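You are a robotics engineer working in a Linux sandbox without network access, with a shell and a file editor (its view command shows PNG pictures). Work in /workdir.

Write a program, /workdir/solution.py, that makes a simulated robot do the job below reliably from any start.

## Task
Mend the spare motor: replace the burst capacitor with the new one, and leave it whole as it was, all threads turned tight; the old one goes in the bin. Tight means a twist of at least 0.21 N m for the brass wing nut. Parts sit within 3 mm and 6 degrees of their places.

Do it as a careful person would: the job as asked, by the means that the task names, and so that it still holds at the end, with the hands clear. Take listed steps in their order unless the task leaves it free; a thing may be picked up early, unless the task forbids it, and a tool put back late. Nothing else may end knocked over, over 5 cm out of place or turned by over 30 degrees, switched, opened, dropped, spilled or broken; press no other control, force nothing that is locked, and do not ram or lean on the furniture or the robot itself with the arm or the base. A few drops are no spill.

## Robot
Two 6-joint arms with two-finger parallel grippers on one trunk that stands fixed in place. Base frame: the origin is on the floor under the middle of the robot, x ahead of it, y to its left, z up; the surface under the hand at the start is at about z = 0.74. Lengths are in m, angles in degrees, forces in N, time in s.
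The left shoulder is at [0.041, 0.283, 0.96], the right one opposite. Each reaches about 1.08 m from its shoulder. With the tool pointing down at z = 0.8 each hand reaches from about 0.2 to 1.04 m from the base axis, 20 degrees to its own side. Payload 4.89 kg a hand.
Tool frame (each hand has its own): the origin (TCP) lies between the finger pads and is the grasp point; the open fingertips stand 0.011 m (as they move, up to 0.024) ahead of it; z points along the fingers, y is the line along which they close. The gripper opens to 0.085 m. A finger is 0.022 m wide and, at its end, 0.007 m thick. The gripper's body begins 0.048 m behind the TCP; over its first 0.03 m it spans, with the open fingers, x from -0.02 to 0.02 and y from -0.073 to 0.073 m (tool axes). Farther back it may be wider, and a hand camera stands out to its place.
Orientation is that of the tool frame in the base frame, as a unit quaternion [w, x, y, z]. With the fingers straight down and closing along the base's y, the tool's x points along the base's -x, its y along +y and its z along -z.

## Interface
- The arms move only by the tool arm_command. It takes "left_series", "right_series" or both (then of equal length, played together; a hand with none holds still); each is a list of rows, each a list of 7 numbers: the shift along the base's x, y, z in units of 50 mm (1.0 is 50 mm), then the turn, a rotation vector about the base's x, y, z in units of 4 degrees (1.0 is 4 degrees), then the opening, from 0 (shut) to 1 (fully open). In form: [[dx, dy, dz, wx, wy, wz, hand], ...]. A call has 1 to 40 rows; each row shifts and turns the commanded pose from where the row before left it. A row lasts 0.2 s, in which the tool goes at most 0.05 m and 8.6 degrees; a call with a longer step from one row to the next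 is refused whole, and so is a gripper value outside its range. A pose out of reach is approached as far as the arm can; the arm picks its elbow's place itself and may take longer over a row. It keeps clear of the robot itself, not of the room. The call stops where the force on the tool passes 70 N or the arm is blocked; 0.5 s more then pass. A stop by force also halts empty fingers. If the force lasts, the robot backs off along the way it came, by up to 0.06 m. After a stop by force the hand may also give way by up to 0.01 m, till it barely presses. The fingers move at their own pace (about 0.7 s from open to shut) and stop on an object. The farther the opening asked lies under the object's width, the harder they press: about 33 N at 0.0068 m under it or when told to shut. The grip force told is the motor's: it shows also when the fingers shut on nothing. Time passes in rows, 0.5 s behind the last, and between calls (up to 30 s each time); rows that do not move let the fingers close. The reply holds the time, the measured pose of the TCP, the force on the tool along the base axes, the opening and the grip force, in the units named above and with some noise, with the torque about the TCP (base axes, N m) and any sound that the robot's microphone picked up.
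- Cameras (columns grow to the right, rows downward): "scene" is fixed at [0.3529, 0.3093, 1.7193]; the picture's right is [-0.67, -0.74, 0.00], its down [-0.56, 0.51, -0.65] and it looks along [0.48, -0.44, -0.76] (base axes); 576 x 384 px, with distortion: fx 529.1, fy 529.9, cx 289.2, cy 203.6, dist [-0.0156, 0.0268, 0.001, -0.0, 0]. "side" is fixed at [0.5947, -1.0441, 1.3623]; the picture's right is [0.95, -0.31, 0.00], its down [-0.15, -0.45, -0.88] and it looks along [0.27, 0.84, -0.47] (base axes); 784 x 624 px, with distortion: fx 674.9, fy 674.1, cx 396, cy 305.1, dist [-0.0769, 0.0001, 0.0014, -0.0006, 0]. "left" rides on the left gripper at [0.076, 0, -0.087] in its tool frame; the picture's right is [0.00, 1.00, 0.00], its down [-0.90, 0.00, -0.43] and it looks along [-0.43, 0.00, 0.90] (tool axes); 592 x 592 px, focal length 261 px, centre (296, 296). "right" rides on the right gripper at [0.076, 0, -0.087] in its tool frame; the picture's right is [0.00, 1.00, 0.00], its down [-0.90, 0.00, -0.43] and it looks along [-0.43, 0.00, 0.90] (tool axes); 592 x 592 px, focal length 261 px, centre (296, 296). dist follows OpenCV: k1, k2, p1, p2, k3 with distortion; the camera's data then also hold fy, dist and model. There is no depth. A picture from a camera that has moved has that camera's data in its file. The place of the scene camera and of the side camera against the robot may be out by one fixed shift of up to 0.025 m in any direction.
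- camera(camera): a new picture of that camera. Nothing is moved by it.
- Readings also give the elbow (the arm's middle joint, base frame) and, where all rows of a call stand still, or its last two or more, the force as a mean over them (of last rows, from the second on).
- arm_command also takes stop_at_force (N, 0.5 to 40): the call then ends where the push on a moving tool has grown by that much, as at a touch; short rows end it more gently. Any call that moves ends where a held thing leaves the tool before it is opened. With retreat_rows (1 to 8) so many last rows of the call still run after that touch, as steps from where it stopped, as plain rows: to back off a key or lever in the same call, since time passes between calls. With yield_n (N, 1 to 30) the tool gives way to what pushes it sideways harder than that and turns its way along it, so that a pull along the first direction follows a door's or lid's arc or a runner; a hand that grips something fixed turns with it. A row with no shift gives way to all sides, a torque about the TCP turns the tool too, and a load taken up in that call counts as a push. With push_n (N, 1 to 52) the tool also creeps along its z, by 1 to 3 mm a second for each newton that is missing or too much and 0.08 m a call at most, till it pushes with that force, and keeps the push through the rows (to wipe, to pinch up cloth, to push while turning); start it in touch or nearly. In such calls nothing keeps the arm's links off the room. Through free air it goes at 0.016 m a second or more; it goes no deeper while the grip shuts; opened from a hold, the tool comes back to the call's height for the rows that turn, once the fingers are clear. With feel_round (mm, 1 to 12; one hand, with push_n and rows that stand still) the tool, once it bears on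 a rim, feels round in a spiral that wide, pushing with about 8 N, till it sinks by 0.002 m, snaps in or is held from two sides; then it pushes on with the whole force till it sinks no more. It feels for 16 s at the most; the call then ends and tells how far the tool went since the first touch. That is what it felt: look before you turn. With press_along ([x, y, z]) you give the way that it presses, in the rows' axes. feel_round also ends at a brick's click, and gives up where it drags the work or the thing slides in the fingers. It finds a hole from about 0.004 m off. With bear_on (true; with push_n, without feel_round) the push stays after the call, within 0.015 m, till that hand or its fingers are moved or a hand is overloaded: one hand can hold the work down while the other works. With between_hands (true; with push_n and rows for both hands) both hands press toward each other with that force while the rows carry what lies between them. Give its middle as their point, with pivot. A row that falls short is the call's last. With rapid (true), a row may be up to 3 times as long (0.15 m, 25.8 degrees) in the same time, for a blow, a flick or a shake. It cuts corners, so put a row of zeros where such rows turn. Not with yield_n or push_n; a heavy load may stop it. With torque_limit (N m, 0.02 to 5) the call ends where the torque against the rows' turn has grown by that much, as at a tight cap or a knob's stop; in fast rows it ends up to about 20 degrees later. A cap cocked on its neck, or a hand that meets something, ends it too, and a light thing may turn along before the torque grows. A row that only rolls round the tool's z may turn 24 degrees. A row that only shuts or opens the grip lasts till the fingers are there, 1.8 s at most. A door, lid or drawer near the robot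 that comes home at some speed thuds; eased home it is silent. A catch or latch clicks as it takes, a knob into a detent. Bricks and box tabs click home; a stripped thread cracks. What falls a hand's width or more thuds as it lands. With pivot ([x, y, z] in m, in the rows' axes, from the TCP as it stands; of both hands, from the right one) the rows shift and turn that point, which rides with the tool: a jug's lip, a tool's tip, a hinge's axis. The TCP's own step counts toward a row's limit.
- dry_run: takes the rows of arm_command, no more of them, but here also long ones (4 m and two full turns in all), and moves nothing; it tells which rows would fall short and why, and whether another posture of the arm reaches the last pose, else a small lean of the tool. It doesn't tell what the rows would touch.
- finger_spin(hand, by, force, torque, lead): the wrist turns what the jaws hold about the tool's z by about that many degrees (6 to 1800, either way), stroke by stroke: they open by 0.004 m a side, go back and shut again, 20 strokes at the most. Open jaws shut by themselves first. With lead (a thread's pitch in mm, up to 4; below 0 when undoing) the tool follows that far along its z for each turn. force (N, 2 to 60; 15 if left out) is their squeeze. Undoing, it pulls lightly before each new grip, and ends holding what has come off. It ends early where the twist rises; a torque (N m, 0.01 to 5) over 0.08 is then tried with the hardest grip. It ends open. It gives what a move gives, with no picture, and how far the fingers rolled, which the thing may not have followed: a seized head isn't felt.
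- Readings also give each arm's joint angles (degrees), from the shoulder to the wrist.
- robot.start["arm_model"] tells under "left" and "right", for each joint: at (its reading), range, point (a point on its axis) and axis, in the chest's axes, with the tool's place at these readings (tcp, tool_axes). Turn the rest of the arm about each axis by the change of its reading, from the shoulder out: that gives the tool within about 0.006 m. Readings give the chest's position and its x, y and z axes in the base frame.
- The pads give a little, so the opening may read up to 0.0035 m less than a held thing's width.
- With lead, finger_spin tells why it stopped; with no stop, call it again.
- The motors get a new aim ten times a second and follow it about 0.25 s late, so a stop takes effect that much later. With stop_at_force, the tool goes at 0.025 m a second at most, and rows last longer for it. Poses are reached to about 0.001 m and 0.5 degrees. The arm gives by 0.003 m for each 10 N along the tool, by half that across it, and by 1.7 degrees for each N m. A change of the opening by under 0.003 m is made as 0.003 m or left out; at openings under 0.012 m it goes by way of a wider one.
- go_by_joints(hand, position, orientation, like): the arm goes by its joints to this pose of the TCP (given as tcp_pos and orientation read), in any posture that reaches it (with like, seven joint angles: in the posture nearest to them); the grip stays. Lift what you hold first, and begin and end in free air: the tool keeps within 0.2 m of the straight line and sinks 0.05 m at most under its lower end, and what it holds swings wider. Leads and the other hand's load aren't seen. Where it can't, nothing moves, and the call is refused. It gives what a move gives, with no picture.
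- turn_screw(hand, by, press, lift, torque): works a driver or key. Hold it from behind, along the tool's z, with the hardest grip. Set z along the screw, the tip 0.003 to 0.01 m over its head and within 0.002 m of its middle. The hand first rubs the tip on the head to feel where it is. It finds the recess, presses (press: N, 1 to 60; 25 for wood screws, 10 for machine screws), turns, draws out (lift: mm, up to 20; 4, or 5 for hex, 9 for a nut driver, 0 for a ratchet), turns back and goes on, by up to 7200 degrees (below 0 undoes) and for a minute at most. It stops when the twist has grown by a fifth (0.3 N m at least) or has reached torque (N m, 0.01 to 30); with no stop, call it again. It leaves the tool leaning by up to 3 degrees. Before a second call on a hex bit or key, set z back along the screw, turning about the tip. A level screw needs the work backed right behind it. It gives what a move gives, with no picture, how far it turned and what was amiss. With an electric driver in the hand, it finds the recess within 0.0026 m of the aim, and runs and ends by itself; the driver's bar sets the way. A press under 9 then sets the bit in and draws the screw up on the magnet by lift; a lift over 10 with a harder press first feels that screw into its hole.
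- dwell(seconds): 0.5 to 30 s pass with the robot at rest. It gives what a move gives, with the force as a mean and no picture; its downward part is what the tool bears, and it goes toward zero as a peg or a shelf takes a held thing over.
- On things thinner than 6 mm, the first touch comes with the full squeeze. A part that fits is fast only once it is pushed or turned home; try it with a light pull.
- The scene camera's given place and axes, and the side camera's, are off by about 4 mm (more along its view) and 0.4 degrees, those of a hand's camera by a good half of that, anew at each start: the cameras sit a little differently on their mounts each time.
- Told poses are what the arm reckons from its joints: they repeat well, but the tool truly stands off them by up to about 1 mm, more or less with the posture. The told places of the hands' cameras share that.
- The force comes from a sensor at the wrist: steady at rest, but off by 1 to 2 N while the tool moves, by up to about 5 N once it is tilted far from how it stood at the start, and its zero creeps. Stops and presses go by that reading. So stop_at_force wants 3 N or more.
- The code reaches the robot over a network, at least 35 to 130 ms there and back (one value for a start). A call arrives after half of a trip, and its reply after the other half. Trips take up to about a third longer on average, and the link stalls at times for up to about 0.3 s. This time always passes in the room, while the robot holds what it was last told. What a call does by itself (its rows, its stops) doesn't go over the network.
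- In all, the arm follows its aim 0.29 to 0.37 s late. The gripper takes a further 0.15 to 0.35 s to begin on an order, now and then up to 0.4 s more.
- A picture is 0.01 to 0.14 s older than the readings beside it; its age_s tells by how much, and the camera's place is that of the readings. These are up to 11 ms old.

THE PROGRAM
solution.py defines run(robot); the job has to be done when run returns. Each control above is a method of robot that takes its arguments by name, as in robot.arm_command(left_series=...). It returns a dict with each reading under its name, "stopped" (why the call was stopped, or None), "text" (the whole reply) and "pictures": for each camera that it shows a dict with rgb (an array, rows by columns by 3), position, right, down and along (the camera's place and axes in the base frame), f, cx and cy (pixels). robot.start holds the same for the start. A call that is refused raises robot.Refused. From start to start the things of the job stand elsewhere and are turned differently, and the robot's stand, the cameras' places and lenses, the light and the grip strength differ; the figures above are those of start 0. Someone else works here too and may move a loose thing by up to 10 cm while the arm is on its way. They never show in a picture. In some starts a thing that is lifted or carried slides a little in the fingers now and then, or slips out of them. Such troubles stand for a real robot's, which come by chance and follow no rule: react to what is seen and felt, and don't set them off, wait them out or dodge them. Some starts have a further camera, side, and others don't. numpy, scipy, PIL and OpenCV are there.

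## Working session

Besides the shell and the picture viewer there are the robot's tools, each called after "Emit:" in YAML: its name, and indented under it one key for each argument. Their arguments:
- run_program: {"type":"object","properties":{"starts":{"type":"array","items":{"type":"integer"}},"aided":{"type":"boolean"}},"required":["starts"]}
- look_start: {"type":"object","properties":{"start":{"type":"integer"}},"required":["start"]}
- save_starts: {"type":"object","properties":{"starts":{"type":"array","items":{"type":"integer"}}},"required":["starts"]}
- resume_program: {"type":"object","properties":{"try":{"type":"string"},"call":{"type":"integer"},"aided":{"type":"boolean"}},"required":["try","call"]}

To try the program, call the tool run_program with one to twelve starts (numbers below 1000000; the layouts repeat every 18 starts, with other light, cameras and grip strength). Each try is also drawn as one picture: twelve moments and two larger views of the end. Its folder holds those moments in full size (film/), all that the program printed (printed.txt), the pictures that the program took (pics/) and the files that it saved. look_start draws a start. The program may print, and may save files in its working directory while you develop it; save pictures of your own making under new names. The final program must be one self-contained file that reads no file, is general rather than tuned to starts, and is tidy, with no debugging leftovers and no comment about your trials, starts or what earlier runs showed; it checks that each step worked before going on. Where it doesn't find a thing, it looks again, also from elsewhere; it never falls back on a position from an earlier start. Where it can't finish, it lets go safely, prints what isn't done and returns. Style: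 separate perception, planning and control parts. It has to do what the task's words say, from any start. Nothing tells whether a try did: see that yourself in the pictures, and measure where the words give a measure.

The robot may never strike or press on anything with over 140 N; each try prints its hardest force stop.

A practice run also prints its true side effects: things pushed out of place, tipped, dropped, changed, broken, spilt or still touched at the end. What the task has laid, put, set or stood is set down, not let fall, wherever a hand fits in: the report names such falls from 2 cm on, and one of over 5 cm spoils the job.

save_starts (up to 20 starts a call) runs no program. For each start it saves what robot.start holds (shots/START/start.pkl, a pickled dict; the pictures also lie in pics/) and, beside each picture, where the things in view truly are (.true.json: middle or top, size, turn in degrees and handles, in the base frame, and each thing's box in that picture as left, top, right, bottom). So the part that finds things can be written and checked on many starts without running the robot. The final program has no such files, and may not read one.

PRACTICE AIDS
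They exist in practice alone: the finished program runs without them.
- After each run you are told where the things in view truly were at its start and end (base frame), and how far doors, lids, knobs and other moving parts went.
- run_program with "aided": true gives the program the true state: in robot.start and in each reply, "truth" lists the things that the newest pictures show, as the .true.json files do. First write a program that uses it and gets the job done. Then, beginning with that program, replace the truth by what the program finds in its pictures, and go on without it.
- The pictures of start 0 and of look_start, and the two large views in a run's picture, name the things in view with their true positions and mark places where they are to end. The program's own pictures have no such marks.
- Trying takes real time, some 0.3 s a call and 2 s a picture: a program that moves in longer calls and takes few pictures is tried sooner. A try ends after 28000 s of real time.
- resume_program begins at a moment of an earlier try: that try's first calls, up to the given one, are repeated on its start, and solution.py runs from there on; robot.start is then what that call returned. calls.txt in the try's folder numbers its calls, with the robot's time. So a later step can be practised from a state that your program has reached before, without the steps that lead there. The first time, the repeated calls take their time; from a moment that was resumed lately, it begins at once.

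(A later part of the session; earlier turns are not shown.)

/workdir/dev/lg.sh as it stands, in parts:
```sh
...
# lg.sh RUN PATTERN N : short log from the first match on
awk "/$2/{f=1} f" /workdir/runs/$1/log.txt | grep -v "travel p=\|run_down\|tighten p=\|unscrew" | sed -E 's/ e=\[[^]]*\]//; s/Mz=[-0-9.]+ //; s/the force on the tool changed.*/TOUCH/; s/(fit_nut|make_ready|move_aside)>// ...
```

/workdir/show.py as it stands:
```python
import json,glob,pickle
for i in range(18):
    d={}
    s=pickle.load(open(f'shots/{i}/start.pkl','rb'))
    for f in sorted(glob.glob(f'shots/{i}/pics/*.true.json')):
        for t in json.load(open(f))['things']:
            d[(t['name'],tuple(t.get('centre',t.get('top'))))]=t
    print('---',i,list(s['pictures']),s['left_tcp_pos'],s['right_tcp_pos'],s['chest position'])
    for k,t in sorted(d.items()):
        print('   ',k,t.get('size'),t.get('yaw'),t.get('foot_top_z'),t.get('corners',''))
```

```bash
cd /workdir; cat src/d_find.py
```

```text
# ======================================================================================
# Perception: finding things
# ======================================================================================

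def find_mount(view):
    """How the camera really sits on the hand, from where the open fingers show; None if unclear."""
    offsets = grid((6 * MM, 6 * MM, 8 * MM), 0.8 * MM) @ view.tool[:3, :3].T
    scores = edge_match(OPEN_PADS, [view], view.tool, offsets, 1.2, masked=False)
    guess = shift(*offsets[np.argmax(scores)]) @ view.tool
    found, share = fit_edges(OPEN_PADS, [view], guess, (2 * MM,) * 3 + (0.25,) * 3, view.camera, masked=False)
    return inverse(found) @ view.camera if share > 0.55 else None


def middle_of(look):
    return (look.shape.corners.min(0) + look.shape.corners.max(0)) / 2 * (0, 0, 1)


def resting(look, turn, point):
    """The pose of a part that is turned so and rests with its middle over this point."""
    over = apply(turn, middle_of(look))
    return shift(point[0] - over[0], point[1] - over[1], point[2] - apply(turn, look.shape.corners)[:, 2].min()) @ turn


def turned(look, where, turns):
    """Poses turned about the part's middle by each of these rotation vectors."""
    pivot = shift(*apply(where, middle_of(look)))
    return [pivot @ spin(*turn) @ inverse(pivot) @ where for turn in turns]


def turned_about(look, where, span):
    """Poses turned about the vertical, by up to span either way."""
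    count = int(min(span, look.period / 2 - 1e-6) / look.turn)
    return turned(look, where, [(0, 0, k * look.turn) for k in range(-count, count + 1)])


def best_of(results):
    """The best of some (pose, score) pairs."""
    return max([(None, 0.0), *results], key=lambda result: result[1])


def likely_places(look, views, guesses, spans, count):
    """The shifts, within these spans, that take the guesses to patches of the part's colour."""
    step = 2 * look.step
    offsets = grid((*spans, 0), step)
    match = np.max([colour_match(look.shape, look.colour, views, where, offsets)
                    for where in guesses[::len(guesses) // 6 + 1]], 0).reshape(2 * round(spans[0] / step) + 1, -1)
    size = np.ptp(look.shape.corners[:, :2], axis=0).mean()
    peaks = (cv2.GaussianBlur(match, (0, 0), 0.08 * size / step) - cv2.GaussianBlur(match, (0, 0), 0.6 * size / step)).ravel()
    places = []
    while len(places) < count and peaks.max() > 0.08:
        places.append(offsets[np.argmax(peaks)])
        peaks[np.linalg.norm(offsets - places[-1], axis=1) < 0.6 * size] = 0
    return places


def search(look, views, guesses, offsets, slack, axes=None):
    """The pose that suits the pictures best, from among the guesses and these shifts of them, and its score.

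    slack is for fit_edges, about the part's middle and in the base axes, or else in those given.
    """
    shape, core = look.shape, apply(guesses[0], look.shape.core) + offsets.mean(0)
    views = [view for view in views if view.shows(view.project(core)).mean() > 0.3]
    if not views:
        return None, 0.0
    pixels_per_step = max(look.step * view.focal / np.linalg.norm(view.eye - core.mean(0)) for view in views)
    blur = 1.2 if pixels_per_step < 2.4 else 2.0
    colours = np.array([colour_match(shape, look.colour, views, where, offsets) for where in guesses])
    ranked = []
    for k in np.argsort(-colours.max(1))[:120]:
        likely = colours[k] >= 0.7 * colours.max()
        if likely.any():
            scores = edge_match(shape, views, guesses[k], offsets[likely], blur) * colours[k][likely]
            ranked.append((scores.max(), k, shift(*offsets[likely][np.argmax(scores)]) @ guesses[k]))
    results = []
    for _, _, start in sorted(ranked, reverse=True)[:5]:
        where, share = fit_edges(shape, views, start, slack, pose(apply(start, middle_of(look)), axes), 1.5 * blur)
        results.append((where, share * colour_match(shape, look.colour, views, where, np.zeros((1, 3)))[0]))
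    return best_of(results)


def search_level(look, views, guesses, spans, slack, wanted=lambda where: True):
    """As search, for guesses that may be shifted sideways within these spans; wanted may rule out poses."""
    near = 8 * look.step
    places = likely_places(look, views, guesses, spans, 6) if max(spans) > near else []
    around = grid((*np.minimum(spans, near), 0), look.step)
    results = [search(look, views, guesses, around + offset, slack) for offset in places or [np.zeros(3)]]
    return best_of((where, score) for where, score in results if score and wanted(where))


def turned_to_key(views, capacitor):
    """The capacitor's pose, turned about its axis to where its dark key rib and its tabs show.

    Also tells by how much that is likelier than the opposite way round.
    """
    tabs = CAPACITOR_SHAPE.solids[2:]
    rib = np.array([(-0.0248, 0, z) for z in np.linspace(0.007, 0.023, 5)])
    options = np.array([capacitor @ spin(z=yaw) for yaw in np.arange(0, 360, 2.0)])
    votes = np.zeros(len(options))
    for view in views:
        eyes = [apply(inverse(where), view.eye) for where in options]
        pixels = view.project(np.array([apply(where, rib) for where in options]))
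        facing = np.array([-(eye[0] + 0.0225) / np.hypot(eye[0] + 0.0225, eye[1]) for eye in eyes])
        level = sample(view.level, pixels)
        darker = np.minimum(np.roll(level, 9, 0), np.roll(level, -9, 0)) - level
        votes += np.clip(2 * facing, 0, 1) * (np.clip(darker / 0.25 - 0.7, -0.7, 2) * view.shows(pixels)).mean(1)
        for k, (where, eye) in enumerate(zip(options, eyes)):
            pixels, normals = edge_pixels(view, np.vstack([tab.edges_from(eye) for tab in tabs]), where)
            votes[k] += 2 * (edge_strength(view.contrast(pixels, normals, 0.7), 0.7) * view.shows(pixels)).mean()
    best = np.argmax(votes)
    return options[best], votes[best] - np.roll(votes, len(votes) // 2 - best + 2)[:5].max()


def turned_to_mark(look, view, where):
    """A part's pose, turned about to where its mark shows, from a picture of that side or the opposite one."""
    near, far = sorted((where, where @ look.mark.flip), key=lambda option: -apply(inverse(option), view.eye) @ look.mark.normal)
    return near if view.likeness(view.project(apply(near, look.mark.points)), look.mark.colour).mean() > 0.5 else far


def find_unit(views):
    """The unit's pose, from its hood, anywhere in front of the robot; None if it does not show."""
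    guesses = turned_about(HOOD_LOOK, shift(0.75, 0, TABLE_HEIGHT + HOOD_SEAT), 60)
    hood, score = search_level(HOOD_LOOK, views, guesses, (0.3, 0.6), (5 * MM, 5 * MM, 5 * MM, 0, 0, 3))
    return raised(hood, -HOOD_SEAT) if score > 0.37 else None


def adjusted(thing, views, span, turn, rise=0.0):
    """A thing's pose, if it is still within a small span, turn and rise of where it was; else None."""
    look = thing.look
    offsets = grid((span, span, rise), look.step)
    slack = (2 * MM, 2 * MM, rise / 2, 0, 0, min(turn / 2, 4))
    where, score = search(look, views, turned_about(look, thing.pose, turn), offsets, slack)
    return where if score > 0.27 else None


def on_its_seat(thing, views):
    """The pose and score of a thing that sits on its seat, all the way down or not."""
    look, depth = thing.look, thing.part.depth
    offsets = grid((look.step, look.step, depth / 2), look.step) + (0, 0, depth / 2)
    guesses = turned_about(look, thing.home, 180 if thing.part is NUT else 0)
    return search(look, views, guesses, offsets, (MM, MM, 2 * MM, 0, 0, 4 if thing.part is NUT else 1))


def attitudes(thing, fallen):
    """The ways in which a loose thing may be turned: as it is set down, or after a fall."""
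    look = thing.look
    if thing.part is TERMINAL:
        yaws, rolls, pitches = ((range(-60, 61, 20), range(-90, 91, 18), range(-90, 55, 18)) if fallen
                                else ((0, -20, 20), (0, -15, 15), range(-60, 31, 15)))
        return [spin(z=heading(thing.pose) + yaw) @ spin(roll, pitch)
                for yaw in yaws for roll in rolls for pitch in pitches if np.hypot(roll, pitch) <= 100]
    if not fallen:
        return turned_about(look, np.eye(4), 180)
    return [spin(z=yaw) @ turn for turn in look.falls for yaw in np.arange(0, 360, min(1.5 * look.turn, 8))]


def find_loose(thing, views, bench, centre, spans, fallen=False):
    """The pose and score of a thing that rests on the table or another level surface, about that centre."""
    look = thing.look
    sway = look.sway if fallen or thing.astray or thing.part is TERMINAL else 0
    slack = (3 * MM, 3 * MM, 0.7 * MM if sway else 0.3 * MM, sway, sway, 5)
    turns = attitudes(thing, fallen)
    results = []
    for level in bench.levels(thing, centre, spans) if turns else ():
        guesses = [resting(look, turn, (*centre[:2], level)) for turn in turns]
        results.append(search_level(look, views, guesses, spans, slack, lambda where: bench.can_rest(thing, where, level)))
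    return best_of(results)


def find_aslant(thing, views, bench, centre, spans, seated):
    """The pose and score of a thing that has caught on the board's edge, or about the pose seated on its seat."""
    look, slack = thing.look, (5 * MM, 5 * MM, 5 * MM, 10, 10, 5)
    roughs, results = [seated], []
    for fall in [np.eye(4), *look.falls]:
        guesses = [resting(look, spin(z=yaw) @ fall, (*centre[:2], bench.table_z + BOARD_TOP / 2)) for yaw in range(0, 360, 6)]
        roughs.append(search_level(look, views, guesses, spans, slack, lambda where: bench.has_room(thing, where))[0])
    for rough in (rough for rough in roughs if rough is not None):
        guesses = turned(look, rough, grid((16, 16, 8), 8))
        results.append(search(look, views, guesses, grid((4 * look.step,) * 3, 2 * look.step), slack))
    return best_of(results)


def find(thing, views, bench, centre, spans):
    """Where a thing is, within these spans of the centre; None if it does not show there."""
    results, seated = [find_loose(thing, views, bench, centre, spans)], None
    if bench.seat_is_open(thing) and (np.abs(place(thing.home) - centre)[:2] < np.add(spans, 0.02)).all():
        results.append(on_its_seat(thing, views))
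        seated = results[-1][0]
    if thing.astray or best_of(results)[1] < 0.45:
        where, score = find_loose(thing, views, bench, centre, spans, fallen=True)
        results.append((where, score - 0.03))
    if thing.astray and thing.part in (HOOD, CAPACITOR) and best_of(results)[1] < 0.4:
        where, score = find_aslant(thing, views, bench, centre, spans, seated)
        results.append((where, score - 0.06))
    where, score = best_of(results)
    return where if score > 0.3 else None


def held(load, view):
    """How a load lies in the fingers now. It can sink between the pads, and a tall one shows a swing."""
    look, part, axes = load.thing.look, load.thing.part, view.tool[:3, :3]
    guesses = turned_about(look, view.tool @ load.grip, 24 if part is NUT else 0)
    swing, roll = 12 if part in (HOOD, CAPACITOR) else 0, 0 if part is TERMINAL else 3
    where, score = search(look, [view], guesses, np.zeros((1, 3)), (0.15 * MM, 0.1 * MM, 0.3 * MM, 0, 0, roll), axes)
    pads = view.tool @ shift(z=part.grip_depth)
    swings = [pads @ spin(y=angle) @ inverse(pads) @ guess for angle in range(-swing, swing + 1, 2) for guess in guesses]
    sinks = np.outer(np.arange(-2, 15) * MM, axes @ (-axes[2] * (1, 0, 1)))
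    slid, slid_score = search(look, [view], swings, sinks, (0.15 * MM, 0.1 * MM, MM, 0, swing / 12, roll), axes)
    if slid_score > 1.15 * score + 0.03:
        where, score = slid, slid_score
    return inverse(view.tool) @ where if score > 0.22 else load.grip


class FreeTable:
    """A map of the bare table top around the unit, up to the table's front edge.

    back is the foot of whatever stands behind it on the right.
    """

    CELL = 5 * MM

    def __init__(self, views, unit):
        self.corner = unit @ shift(-0.35, -0.6)
        rows, columns = np.mgrid[:100, :240]
        points = apply(self.corner, np.dstack([rows, columns, 0 * rows]) * self.CELL)
        before_board = (rows >= 44) & (rows < 58) & (np.abs(columns - 120) < 80)
        wood, steps, seen = (np.zeros(rows.shape) for _ in range(3))
        for view in views:
            pixels = view.project(points)
            shown = view.shows(pixels) > 0.9
            if shown[before_board].mean() > 0.2:
                tone = np.dstack([cv2.medianBlur(sample(image, pixels), 3) for image in (view.red, view.blue, view.level)])
                wood += shown & (np.abs(tone - np.median(tone[before_board & shown], axis=0)) < (0.06, 0.07, 0.7)).all(-1)
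                both = shown & np.roll(shown, 2, 0)
                steps += both * (np.abs(tone - np.roll(tone, 2, 0)).clip(0, (0.03, 0.03, 0.2)) @ (2, 2, 1))
                seen += both
        steps /= np.maximum(seen, 1)
        lines = [row + slope * (columns[0] - 120) for row in range(3, 52) for slope in np.arange(-0.6, 0.6, 0.005)]
        front = max(lines, key=lambda line: steps[np.rint(line).clip(0, 99).astype(int), columns[0]].mean())
        bare = np.pad((wood > 0) & (rows > front - 1), 1)
        self.distance = cv2.distanceTransform(bare.astype(np.uint8), cv2.DIST_L2, 5)[1:-1, 1:-1] * self.CELL
        self.back = self.corner @ shift(x=np.median((rows * (self.distance > 0))[:, 20:76].max(0)) * self.CELL, y=0.1)

    def room(self, points):
        """How far the points keep from the border of the bare table, at the least."""
        cells = apply(inverse(self.corner), points)[:, 1::-1] / self.CELL
        return float(sample(self.distance, cells).min()) - self.CELL
```

```bash
cd /workdir; grep -n "STEP\|TROUBLE\|DROP" runs/050_start6/log.txt | cut -c1-200
```

```text
1:STEP 0 find the motor call 0 state 0
22:STEP 1 find the new capacitor and the bin call 16 state 1
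45:STEP 2 take off the right wing nut call 34 state 2
105:  DROP right wing nut [ 754.3 -119.1  928.5] y96.3 t0 row 2/28 unit frame [ -0. -69. 188.]
107:  TROUBLE the right wing nut slipped out of the fingers
109:STEP 2 take off the right wing nut call 93 state 22
135:  TROUBLE the right wing nut slipped out of the fingers
137:STEP 2 take off the right wing nut call 113 state 42
160:STEP 3 take off the left wing nut call 131 state 3
223:  DROP left wing nut [631.8  57.7 905.6] y0.2 t0 row 12/24 unit frame [-123.  108.  165.]
225:  TROUBLE the left wing nut slipped out of the fingers
227:STEP 3 take off the left wing nut call 193 state 23
233:STEP 4 take off the hood call 197 state 4
249:  DROP hood [ 752.8 -265.8  929. ] y0.0 t0 row 10/27 unit frame [  -2. -215.  189.]
251:  TROUBLE the hood slipped out of the fingers
253:STEP 4 take off the hood call 212 state 24
265:STEP 5 pull the right terminal call 220 state 5
278:STEP 6 pull the left terminal call 231 state 6
293:STEP 7 put the burst capacitor in the bin call 244 state 7
306:  DROP burst capacitor [680.7  -2.8 826.6] y-0.0 t0 row 8/22 unit frame [-74.  47.  86.]
308:  TROUBLE the burst capacitor slipped out of the fingers
310:STEP 7 put the burst capacitor in the bin call 257 state 27
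361:STEP 8 seat the new capacitor call 297 state 8
386:  TROUBLE the new capacitor slipped out of the fingers
396:  TROUBLE the new capacitor did not come down on its place
406:  TROUBLE the new capacitor did not come down on its place
418:  TROUBLE the new capacitor did not come down on its place
428:  TROUBLE the new capacitor did not come down on its place
438:  TROUBLE the new capacitor did not come down on its place
448:  TROUBLE the new capacitor did not come down on its place
458:  TROUBLE the new capacitor did not come down on its place
468:  TROUBLE the new capacitor did not come down on its place
478:  TROUBLE the new capacitor did not come down on its place
488:  TROUBLE the new capacitor did not come down on its place
498:  TROUBLE the new capacitor did not come down on its place
```

```bash
cd /workdir; sed -n 361,420p runs/050_start6/log.txt | sed -E 's/ e=\[[^]]*\]//; s/Mz=[-0-9.]+ //; s/the force on the tool changed.*/TOUCH/' | cut -c1-230; ls runs/050_start6 | grep png | tail -22
```

```text
STEP 8 seat the new capacitor call 297 state 8
892 l seat_new>make_ready>examine>views_of>use_nearest>use>withdraw>travel p=[ 499.7  328.9 1120.2] yaw=-0.3 lean=[0.2 0.1] F=[-0.2, 0.0, 0.0] w=84.7   
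899 r seat_new>make_ready>examine>views_of>travel p=[ 630.1 -133.5  921.5] yaw=60.1 lean=[-0.1  0.1] F=[-0.6, -0.7, 0.7] w=85.1   
  LOOK 061_r_seat_new-examine new capacitor [([0.616, -0.158, 0.789], 143.0, 0)]
904 r seat_new>make_ready>examine>views_of>travel p=[ 630.  -187.2  921. ] yaw=-59.9 lean=[ 0.1 -0.1] F=[0.4, -0.4, 0.7] w=85.1   
  LOOK 062_r_seat_new-examine new capacitor [([0.616, -0.158, 0.789], 143.0, 0)]
  find new capacitor (0.015, 0.015) [ 614.3 -159.9  739.5] y-2.9 t0 [0.54] 0.1s ERR [-0.5 -0.3 -0.5] 124.1
908 r seat_new>find_key>views_of>travel p=[ 621.1 -141.9  899.2] yaw=-110.0 lean=[-0.1 -0.1] F=[0.2, -0.5, 0.6] w=85.1   
  LOOK 063_r_seat_new-find_key new capacitor [([0.616, -0.158, 0.789], 143.0, 0)]
912 r seat_new>find_key>views_of>travel p=[ 595.8 -160.1  899.4] yaw=0.0 lean=[ 0. -0.] F=[0.3, -0.3, 0.4] w=85.1   
  LOOK 064_r_seat_new-find_key new capacitor [([0.616, -0.158, 0.789], 143.0, 0)]
917 r seat_new>find_key>views_of>travel p=[ 621.3 -178.3  899.6] yaw=110.2 lean=[-0.2 -0. ] F=[0.0, -0.9, 0.8] w=85.1   
  LOOK 065_r_seat_new-find_key new capacitor [([0.616, -0.158, 0.789], 143.0, 0)]
  adjusted new capacitor [ 614.3 -160.1  739.5] y-2.9 t0 [0.5] 0.2s ERR [-0.5 -0.5 -0.5] 124.1
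  key [ 614.3 -160.1  739.5] y-126.9 t0 3.04
925 r seat_new>take>grip>travel p=[ 615.2 -160.9  868.5] yaw=-36.6 lean=[-0.1  0. ] F=[-0.2, -0.2, 0.6] w=62.3   
  LOOK 066_r_seat_new-grip new capacitor [([0.616, -0.158, 0.789], 143.0, 0)]
  adjusted new capacitor [ 614.5 -159.9  739.5] y-127.1 t0 [0.73] 0.1s ERR [-0.3 -0.3 -0.5] -0.1
927 r seat_new>take>grip p=[ 615.2 -160.4  843.9] yaw=-37.0 lean=[-0.2  0.2] F=[-0.1, -0.5, 0.6] w=62.3   
929 r seat_new>take>grip>creep p=[ 615.3 -160.6  823.5] yaw=-37.1 lean=[-0.2  0.2] F=[-0.1, -0.6, 1.2] w=62.3   
930 r seat_new>take>grip>creep p=[ 614.5 -160.2  823.4] yaw=-37.1 lean=[ 0.2 -0.2] F=[0.2, -0.7, 0.7] w=62.3   
932 r seat_new>take>grip>set_jaws p=[ 614.6 -160.2  823.5] yaw=-37.1 lean=[ 0.1 -0.3] F=[0.3, -0.6, 0.5] w=44.8   
935 r seat_new>insert>lift p=[ 614.5 -160.4  843.6] yaw=-37.1 lean=[ 0.1 -0.3] F=[0.0, -0.6, -1.4] w=44.8 h=-4.6  
937 r seat_new>insert>bring>travel p=[ 617.6 -154.9  906.3] yaw=-30.9 lean=[-0.1 -0.2] F=[-0.1, -0.8, 0.4] w=0.0 h=58.1  the held thing left the tool; the commanded pose is now the 
939 r seat_new>insert>bring>travel p=[ 617.7 -154.7  906.3] yaw=-30.7 lean=[-0.2 -0.2] F=[0.1, -0.9, 0.6] w=52.8 h=58.2  
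  TROUBLE the new capacitor slipped out of the fingers
940 r recover>lower p=[ 617.3 -154.9  899.9] yaw=-30.7 lean=[-0.2 -0.2] F=[0.1, -0.3, 1.0] w=52.8 h=51.8  
943 r recover>lift p=[ 617.6 -154.9  920.3] yaw=-30.7 lean=[-0.2 -0.2] F=[-0.4, -0.5, 0.1] w=52.8 h=72.2  
  LOOK 067_r_recover new capacitor [([0.594, -0.092, 0.762], -165.0, 90)]
  held new capacitor [0. 0. 0.] 0.0 [0.0, 0.0] 0.1s ERR [ 22.8 -61.  123.3] -45.8
946 r recover>park>set_down>bring>travel p=[633.3 -50.9 876.7] yaw=-0.2 lean=[ 0.3 -0. ] F=[0.4, -0.6, 0.7] w=52.8 h=28.6  
  LOOK 068_r_recover-bring new capacitor [([0.594, -0.092, 0.762], -165.0, 90)]
  held new capacitor [0. 0. 0.] 0.0 [0.01, 0.02] 0.2s ERR [38.5 43.  79.7] -15.2
948 r recover>park>set_down>bring>creep p=[633.3 -50.6 869.2] yaw=-0.2 lean=[ 0.3 -0.1] F=[-0.2, -0.3, 0.4] w=52.8 h=21.0  
953 r recover>park>set_down>lower p=[633.5 -50.6 805.9] yaw=-0.2 lean=[ 0.3 -0.1] F=[-0.2, -0.6, 0.6] w=52.8 h=-42.3  
  TROUBLE the new capacitor did not come down on its place
954 r recover>lower p=[633.1 -50.5 799.7] yaw=-0.2 lean=[ 0.3 -0.1] F=[0.1, -0.3, 0.5] w=52.8 h=-48.5  
957 r recover>lift p=[633.5 -50.6 819.7] yaw=-0.2 lean=[ 0.3 -0.1] F=[0.2, -0.7, 0.3] w=52.8 h=-28.5  
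  LOOK 069_r_recover new capacitor [([0.594, -0.092, 0.762], -165.0, 90)]
  held new capacitor [0. 0. 0.] 0.0 [0.0, 0.0] 0.1s ERR [38.7 43.3 22.7] -15.2
959 r recover>park>set_down>bring>travel p=[632.4 -49.9 877.2] yaw=0.3 lean=[ 0.3 -0.3] F=[0.2, -0.4, 0.2] w=52.8 h=29.0  
  LOOK 070_r_recover-bring new capacitor [([0.594, -0.092, 0.762], -165.0, 90)]
  held new capacitor [0. 0. 0.] 0.0 [0.01, 0.02] 0.2s ERR [37.7 44.1 80.2] -14.7
961 r recover>park>set_down>bring>creep p=[632.9 -49.8 869.4] yaw=0.3 lean=[ 0.3 -0.3] F=[0.3, -0.6, 0.9] w=52.8 h=21.2  
966 r recover>park>set_down>lower p=[632.2 -50.2 806.4] yaw=0.3 lean=[ 0.3 -0.2] F=[0.2, -0.5, 0.6] w=52.8 h=-41.8  
  TROUBLE the new capacitor did not come down on its place
967 r recover>lower p=[632.4 -50.1 800.3] yaw=0.3 lean=[ 0.3 -0.3] F=[0.0, -0.7, 0.6] w=52.8 h=-47.9  
970 r recover>lift p=[632.4 -50.1 819.5] yaw=0.3 lean=[ 0.3 -0.3] F=[0.2, -0.5, 0.0] w=52.8 h=-28.7  
  LOOK 071_r_recover new capacitor [([0.594, -0.092, 0.762], -165.0, 90)]
  held new capacitor [0. 0. 0.] 0.0 [0.0, 0.01] 0.1s ERR [37.7 43.9 22.5] -14.7
972 r recover>park>set_down>bring>travel p=[633.3 -50.5 876.2] yaw=-0.2 lean=[ 0.1 -0.1] F=[0.0, -0.6, 0.3] w=52.8 h=28.1  
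  LOOK 072_r_recover-bring new capacitor [([0.594, -0.092, 0.762], -165.0, 90)]
  held new capacitor [0. 0. 0.] 0.0 [0.01, 0.02] 0.2s ERR [38.5 43.3 79.2] -15.2
974 r recover>park>set_down>bring>creep p=[633.3 -50.7 868.5] yaw=-0.2 lean=[ 0.1 -0.1] F=[0.1, -0.8, 0.1] w=52.8 h=20.4  
975 r recover>park>set_down>bring>creep p=[633.3 -50.7 868.5] yaw=-0.2 lean=[ 0.1 -0.1] F=[0.2, -0.6, 0.1] w=52.8 h=20.4  
977 r recover>park>set_down>bring>creep p=[632.6 -50.  869.7] yaw=0.3 lean=[0.8 0. ] F=[0.0, -0.8, 0.2] w=52.8 h=21.6  
982 r recover>park>set_down>lower p=[632.7 -49.6 807. ] yaw=0.3 lean=[0.8 0. ] F=[0.2, -0.7, 0.5] w=52.8 h=-41.1  
  TROUBLE the new capacitor did not come down on its place
983 r recover>lower p=[632.6 -49.7 801. ] yaw=0.3 lean=[0.8 0. ] F=[-0.3, -0.6, 1.2] w=52.8 h=-47.1  
985 r recover>lift p=[633.1 -49.8 820.6] yaw=0.3 lean=[0.8 0. ] F=[-0.1, -0.5, 0.2] w=52.8 h=-27.5  
v067_r_recover.png
v068_r_recover-bring.png
v069_r_recover.png
v070_r_recover-bring.png
v071_r_recover.png
v072_r_recover-bring.png
v073_r_recover.png
v074_r_recover-bring.png
v075_r_recover.png
v076_r_recover-bring.png
v077_r_recover.png
v078_r_recover-bring.png
v079_r_recover.png
v080_r_recover-bring.png
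v081_r_recover.png
v082_r_recover-bring.png
v083_r_recover.png
v084_r_recover-bring.png
v085_r_recover.png
v086_r_recover-bring.png
v087_r_recover.png
v088_r_recover-bring.png
```

```bash
cd /workdir; cat src/a_base.py; cat dev/show.py; cat dev/t23.py 2>/dev/null || cat t23.py
```

```text
"""Replace the motor's start capacitor.

The job: take off two wing nuts, the hood and two push-on terminals, stand the burst
capacitor in the bin, seat the new one, and put everything back in reverse order.

Perception fits edge models of the parts to the hand cameras' pictures, planning picks
hands, grasps and free places, and control makes the guarded moves.
Lengths are in metres, angles in degrees; a pose is a 4 x 4 matrix in the base frame.
"""
import functools
import itertools
from collections import namedtuple

import cv2
import numpy as np
from scipy.spatial import ConvexHull
from scipy.spatial.transform import Rotation

MM = 0.001


class Trouble(Exception):
    """A step did not work out."""


# ======================================================================================
# Poses
# ======================================================================================

def pose(xyz=(0, 0, 0), rot=None):
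    result = np.eye(4)
    result[:3, 3] = xyz
    if rot is not None:
        result[:3, :3] = rot
    return result


def shift(x=0.0, y=0.0, z=0.0):
    return pose((x, y, z))


def spin(x=0.0, y=0.0, z=0.0):
    """The turn by this rotation vector."""
    return pose(rot=Rotation.from_rotvec([x, y, z], degrees=True).as_matrix())


def inverse(p):
    return pose(-p[:3, :3].T @ p[:3, 3], p[:3, :3].T)


def apply(p, points):
    return np.asarray(points, float) @ p[:3, :3].T + p[:3, 3]


def place(p):
    return p[:3, 3].copy()


def heading(p):
    """Where the pose's x axis points, seen from above."""
    return np.degrees(np.arctan2(p[1, 0] - p[0, 1], p[0, 0] + p[1, 1]))


def tilt(p):
    return np.degrees(np.arccos(np.clip(p[2, 2], -1, 1)))


def tipping_axis(p):
    """The axis, in a pose's own frame, about which it is tipped from upright."""
    axis = np.cross(p[2, :3], (0, 0, 1))
    return axis / (np.linalg.norm(axis) + 1e-12)


def upright(xyz, yaw=0.0):
    return pose(xyz) @ spin(z=yaw)


def raised(p, height):
    return shift(z=height) @ p


def wrap(angle, period=360.0):
    return (angle + period / 2) % period - period / 2


def gap(a, b):
    """Distance and angle between two poses."""
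    turn = Rotation.from_matrix(a[:3, :3].T @ b[:3, :3]).magnitude()
    return np.linalg.norm(a[:3, 3] - b[:3, 3]), np.degrees(turn)


FINGERS_DOWN = spin(y=180)


# ======================================================================================
# The parts
# ======================================================================================
# Each part's frame lies in the middle of its foot. The unit's frame lies on the table
# under the capacitor, with x toward the motor; a fitted part's x points the same way.

TABLE_HEIGHT = 0.74     # roughly; the true height is measured
BOARD_TOP, PLATE_TOP, CAPACITOR_SEAT, CUP_RIM = 0.020, 0.023, 0.024, 0.049
TERMINAL_SEAT, TAB_TOP, TAB_Y = 0.1122, 0.122, 0.012
HOOD_SEAT, NUT_SEAT, STUD_TOP, STUD_Y = 0.108, 0.151, 0.163, 0.056
BIN_FLOOR, BIN_HEIGHT = 0.004, 0.05
THREAD_PITCH = 1 * MM


class Block:
    """A box, or the upright cylinder inside it."""

    def __init__(self, low, high, is_round=False):
        self.low, self.high, self.is_round = np.minimum(low, high), np.maximum(low, high), is_round

    @classmethod
    def column(cls, radius, bottom, top, y=0.0):
        return cls((-radius, y - radius, bottom), (radius, y + radius, top), True)

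    def distance(self, points):
        off, half = points - (self.low + self.high) / 2, (self.high - self.low) / 2
        out = np.abs(off) - half
        if self.is_round:
            out = np.c_[np.hypot(off[:, 0], off[:, 1]) - half[0], out[:, 2]]
        return np.linalg.norm(np.maximum(out, 0), axis=1) + np.minimum(out.max(1), 0)


class Part:
    """A kind of part: its shape, and how the jaws take it.

    depth is how far it has to rise to come free of its seat; up to the height sunk it has found
    its way in. The point at grip_height on its axis comes grip_depth ahead of the TCP, and the
    open fingers pass over it from hover higher up. yaws and leans map the possible turns of the
    hand to how unwelcome they are. However it lies, it can be pinched at the points in pinches,
    best by that much of the pads (bite), and it settles upright from a tilt of up to steady.
    """

    def __init__(self, blocks, depth=0.0, sunk=0.0, width=0.0, opening=0.0, grip_height=0.0, grip_depth=0.0,
                 hover=0.03, yaws=None, leans=None, least_room=3 * MM, pinches=(), bite=0.0, steady=0):
        self.blocks, self.depth, self.sunk, self.width, self.opening = blocks, depth, sunk, width, opening
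        self.grip_height, self.grip_depth, self.hover = grip_height, grip_depth, hover
        self.yaws, self.leans, self.least_room = yaws, leans, least_room
        self.pinches, self.bite, self.steady = pinches, bite, steady

    def grasps(self):
        """(cost, pose of the tool in the part's frame), the plainest first."""
        options = sorted((a + b, yaw, lean) for yaw, a in self.yaws.items() for lean, b in self.leans.items())
        for cost, yaw, lean in options:
            yield cost, upright((0, 0, self.grip_height), yaw) @ spin(y=-lean) @ FINGERS_DOWN @ shift(z=-self.grip_depth)


NUT = Part([Block.column(0.0065, 0, 0.008), Block((-0.015, -0.0015, 0.003), (0.015, 0.0015, 0.018))],
           depth=STUD_TOP - NUT_SEAT, sunk=0.009, width=0.0125, opening=0.04, grip_height=0.006, grip_depth=0.020,
           yaws={0: 0, 180: 0}, leans={0: 0}, least_room=0.5 * MM,
           pinches=[(0, 0, 0.0145)], bite=0.004, steady=30)
HOOD = Part([Block((-0.032, -0.074, 0.034), (0.032, 0.074, 0.043)), Block.column(0.012, 0.043, 0.066),
             *(Block((side * 0.027, -0.074, 0), (side * 0.032, 0.074, 0.043)) for side in (-1, 1)),
             *(Block((-0.032, side * 0.069, 0), (0.032, side * 0.074, 0.043)) for side in (-1, 1))],
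            depth=STUD_TOP - HOOD_SEAT, sunk=0.006, width=0.024, opening=0.05, grip_height=0.058, grip_depth=0.014,
            yaws={0: 0, 20: 3, -20: 3, 45: 8, -45: 8, 90: 20, -90: 20, 180: 30}, leans={0: 0, 8: 4, 16: 10},
            pinches=[(0, 0, 0.059), (0, -0.0725, 0.01), (0, 0.0725, 0.01)], bite=0.008, steady=20)
TERMINAL = Part([Block((-0.005, -0.006, 0), (0.005, 0.006, 0.026))],
                depth=TAB_TOP - TERMINAL_SEAT, sunk=0.006, width=0.010, opening=0.03, grip_height=0.019, grip_depth=0.017,
                yaws={90: 0, -90: 0}, leans={0: 0, 6: 4, -6: 4, 12: 10, -12: 10, 18: 20, -18: 20},
                pinches=[(0, 0, 0.018), (0, 0, 0.023)], bite=0.004, steady=15)
CAPACITOR = Part([Block.column(0.0225, 0, 0.089), Block((-0.001, -0.015, 0.089), (0.001, 0.015, 0.098))],
                 depth=CUP_RIM - CAPACITOR_SEAT, sunk=0.007, width=0.045, opening=0.062, grip_height=0.076, grip_depth=0.008,
                 hover=0.045, yaws={yaw: abs(abs(yaw) - 90) / 10 for yaw in range(-180, 180, 15)},
                 leans={lean: abs(lean) / 2 for lean in range(-24, 25, 8)}, pinches=[(0, 0, 0.065)], bite=0.011, steady=10)
BIN = Part([Block((-0.075, side * 0.061, 0), (0.075, side * 0.065, BIN_HEIGHT)) for side in (-1, 1)]
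           + [Block((side * 0.071, -0.065, 0), (side * 0.075, 0.065, BIN_HEIGHT)) for side in (-1, 1)])

TABLE = Block((-1, -1, -0.05), (1, 1, 0))
BOARD = Block((-0.05, -0.148, 0), (0.27, 0.148, BOARD_TOP))
PLATE = Block((-0.032, -0.074, 0), (0.032, 0.074, PLATE_TOP))
GROUND = [TABLE, BOARD, PLATE]
MOTOR_BLOCKS = [
    Block((0.07, -0.045, 0), (0.11, 0.045, 0.135)),             # terminal box
    Block((0.105, -0.17, 0), (0.29, 0.14, 0.19)),               # motor
    Block.column(0.027, 0, CUP_RIM),
    *(Block.column(0.008, 0, NUT_SEAT - 0.003, y) for y in (-STUD_Y, STUD_Y)),
    *(Block.column(0.003, 0, STUD_TOP, y) for y in (-STUD_Y, STUD_Y)),
]
TERMINAL_ROOM = Block((-0.04, -0.165, 0.06), (0.07, 0.165, 0.1))     # where the hand parks the terminals


def lead_block(side):
    """The room that a loose terminal's lead takes up."""
    return Block((0.045, side * 0.04, 0), (0.1, side * 0.13, 0.11))


class Thing:
    """One part on the bench. home is its seat on the unit; side is -1 on the right and 1 on the left.

    It is astray from when it has slipped or been missed until it is gripped again.
    """

    def __init__(self, name, part, look, home=None, side=0):
        self.name, self.part, self.look, self.side = name, part, look, side
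        self.home = self.pose = home
        self.astray = False

    @property
    def height(self):
        """How far it is above its seat."""
        return self.pose[2, 3] - self.home[2, 3]

    @property
    def at_home(self):
        """Whether it is on its seat, all the way down or not."""
        if self.home is None or self.pose is None or self.has_fallen:
            return False
        return np.hypot(*(self.pose - self.home)[:2, 3]) < 5 * MM and -0.02 < self.height < self.part.depth

    @property
    def has_fallen(self):
        return tilt(self.pose) > 65

    @property
    def has_entered(self):
        return self.at_home and self.height <= self.part.sunk

    @property
    def is_seated(self):
        return self.at_home and self.height <= 4 * MM


Load = namedtuple("Load", "thing grip")    # grip: the thing's pose in the tool's frame

exec(open('/workdir/dev/data.py').read())
# show.py RUN n1 n2 ... : crops around the middle of these views
run='/workdir/runs/'+sys.argv[1]; ims=[];L=[]
for n in sys.argv[2:]:
    f=glob.glob(f'{run}/v{int(n):03d}*.png')[0]; im=cv2.imread(f)[60:420,116:476]
    ims.append(cv2.resize((255*(im/255.)**0.8).astype(np.uint8),(600,600),interpolation=cv2.INTER_CUBIC)); L.append(os.path.basename(f))
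sheet(ims,min(3,len(ims)),'a',labels=L)
exec(open('/workdir/dev/data.py').read())
def state(run,step):
    d=pickle.load(open(f'/workdir/runs/{run}/state{step:02d}.pk','rb')); j=Job.__new__(Job); j.nuts={}; j.terminals={}; j.set_up(d['unit'])
    ft=j.bench.free_table=FreeTable.__new__(FreeTable); ft.__dict__.update(d['free'])
    if not hasattr(ft,'back'): ft.back=ft.corner@shift(0.49,0.1)
    for t in j.bench.things: t.pose,t.home,t.astray=d['things'][t.name]
    s=pickle.load(open(f'/workdir/shots/{int(run.split("start")[1])%18}/start.pkl','rb')); j.reaches={k:Reach(s,k) for k in ('left','right')}
    return j
def desc(t):
    l,y=lean_and_yaw(t); return f"lean {np.linalg.norm(l):.0f} yaw {y:.0f}"
def trial(j,thing,turn,xy,level=0):
    B=j.bench; old=thing.pose; thing.pose=resting(thing.look,turn,apply(B.unit,(*xy,level))); t0=time.time()
    plan=B.choose_pinch(j.reaches,thing); t1=time.time()-t0
    if plan is None: print(thing.name,round(tilt(turn)),round(heading(turn)),xy,'NONE',f'{t1:.1f}s')
    else:
        side,g=plan; c,w=B.free_place(j.reaches[side],thing,g)
        print(thing.name,round(tilt(turn)),round(heading(turn)),xy,side,'pick',desc(thing.pose@g),np.round(place(inverse(g))*1000),'-> tilt',round(tilt(w)),np.round(apply(inverse(B.unit),place(w))[:2]*1000),desc(w@g),f'c={c:.0f} {t1:.1f}s')
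    thing.pose=old
if __name__=='__main__':
    j=state('020_start15',11)
    for yaw in (0,130):
        for turn in (spin(x=90),spin(x=117),spin(x=90)@spin(z=20)): trial(j,j.nuts['right'],spin(z=yaw)@turn,(-0.11,-0.08))
    for yaw in (0,50,160):
        for turn in (spin(y=-133),spin(y=90),spin(x=90)): trial(j,j.hood,spin(z=yaw)@turn,(-0.05,-0.28))
    j=state('020_start15',8)
    for yaw in (0,100,200): trial(j,j.new,spin(z=yaw)@spin(y=90),(-0.12,-0.15))
    j=state('020_start15',5)
    for xy,yaw,lv in (((-0.025,-0.091),54,0.02),((-0.002,-0.043),7,0.023)): trial(j,j.terminals['right'],spin(z=yaw)@spin(y=-90),xy,lv)
    for xy,yaw,lv in (((-0.022,0.107),-52,0.02),((-0.019,0.04),-28,0.023)): trial(j,j.terminals['left'],spin(z=yaw)@spin(y=-90),xy,lv)
```

```bash
cd /workdir; for s in 2 0 5; do echo == $s; grep -n "STEP\|TROUBLE\|DROP" runs/050_start$s/log.txt | cut -c1-170 | tail -16; done
```

```text
== 2
217:STEP 4 take off the hood call 186 state 24
229:STEP 5 pull the right terminal call 194 state 5
244:STEP 6 pull the left terminal call 207 state 6
259:STEP 7 put the burst capacitor in the bin call 220 state 7
273:  DROP burst capacitor [707.6  85.5 847. ] y-0.1 t0 row 10/25 unit frame [-48.  86. 105.]
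275:  TROUBLE the burst capacitor slipped out of the fingers
277:STEP 7 put the burst capacitor in the bin call 234 state 27
362:  TROUBLE no hand can get at the burst capacitor
364:STEP 7 put the burst capacitor in the bin call 306 state 47
412:  TROUBLE no hand can get at the burst capacitor
414:STEP 7 put the burst capacitor in the bin call 347 state 67
436:  TROUBLE no hand can get at the burst capacitor
438:STEP 7 put the burst capacitor in the bin call 366 state 87
460:  TROUBLE no hand can get at the burst capacitor
462:STEP 7 put the burst capacitor in the bin call 385 state 107
484:  TROUBLE no hand can get at the burst capacitor
== 0
310:  DROP burst capacitor [879.8 192.8 826.6] y44.8 t0 row 19/21 unit frame [ 25. 293.  86.]
312:  TROUBLE the burst capacitor slipped out of the fingers
314:STEP 7 put the burst capacitor in the bin call 264 state 27
333:STEP 8 seat the new capacitor call 278 state 8
357:  DROP new capacitor [854.4 -99.1 842. ] y0.1 t0 row 17/21 unit frame [ -1.   1. 101.]
359:  TROUBLE the new capacitor slipped out of the fingers
361:STEP 8 seat the new capacitor call 299 state 28
367:  TROUBLE no hand can get at the new capacitor
369:STEP 8 seat the new capacitor call 304 state 48
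382:  TROUBLE the new capacitor is not where it was
384:STEP 8 seat the new capacitor call 315 state 68
397:  TROUBLE the new capacitor is not where it was
399:STEP 8 seat the new capacitor call 326 state 88
412:  TROUBLE the new capacitor is not where it was
414:STEP 8 seat the new capacitor call 337 state 108
426:  TROUBLE no hand can get at the new capacitor
== 5
212:STEP 4 take off the hood call 182 state 24
226:STEP 5 pull the right terminal call 192 state 5
241:STEP 6 pull the left terminal call 205 state 6
256:STEP 7 put the burst capacitor in the bin call 218 state 7
269:  DROP burst capacitor [872.7 204.  866.4] y-0.1 t0 row 21/31 unit frame [ 67. 204. 126.]
271:  TROUBLE the burst capacitor slipped out of the fingers
273:STEP 7 put the burst capacitor in the bin call 231 state 27
299:  TROUBLE no hand can get at the burst capacitor
301:STEP 7 put the burst capacitor in the bin call 252 state 47
321:  TROUBLE no hand can get at the burst capacitor
323:STEP 7 put the burst capacitor in the bin call 269 state 67
343:  TROUBLE no hand can get at the burst capacitor
345:STEP 7 put the burst capacitor in the bin call 286 state 87
365:  TROUBLE no hand can get at the burst capacitor
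367:STEP 7 put the burst capacitor in the bin call 303 state 107
387:  TROUBLE no hand can get at the burst capacitor
```

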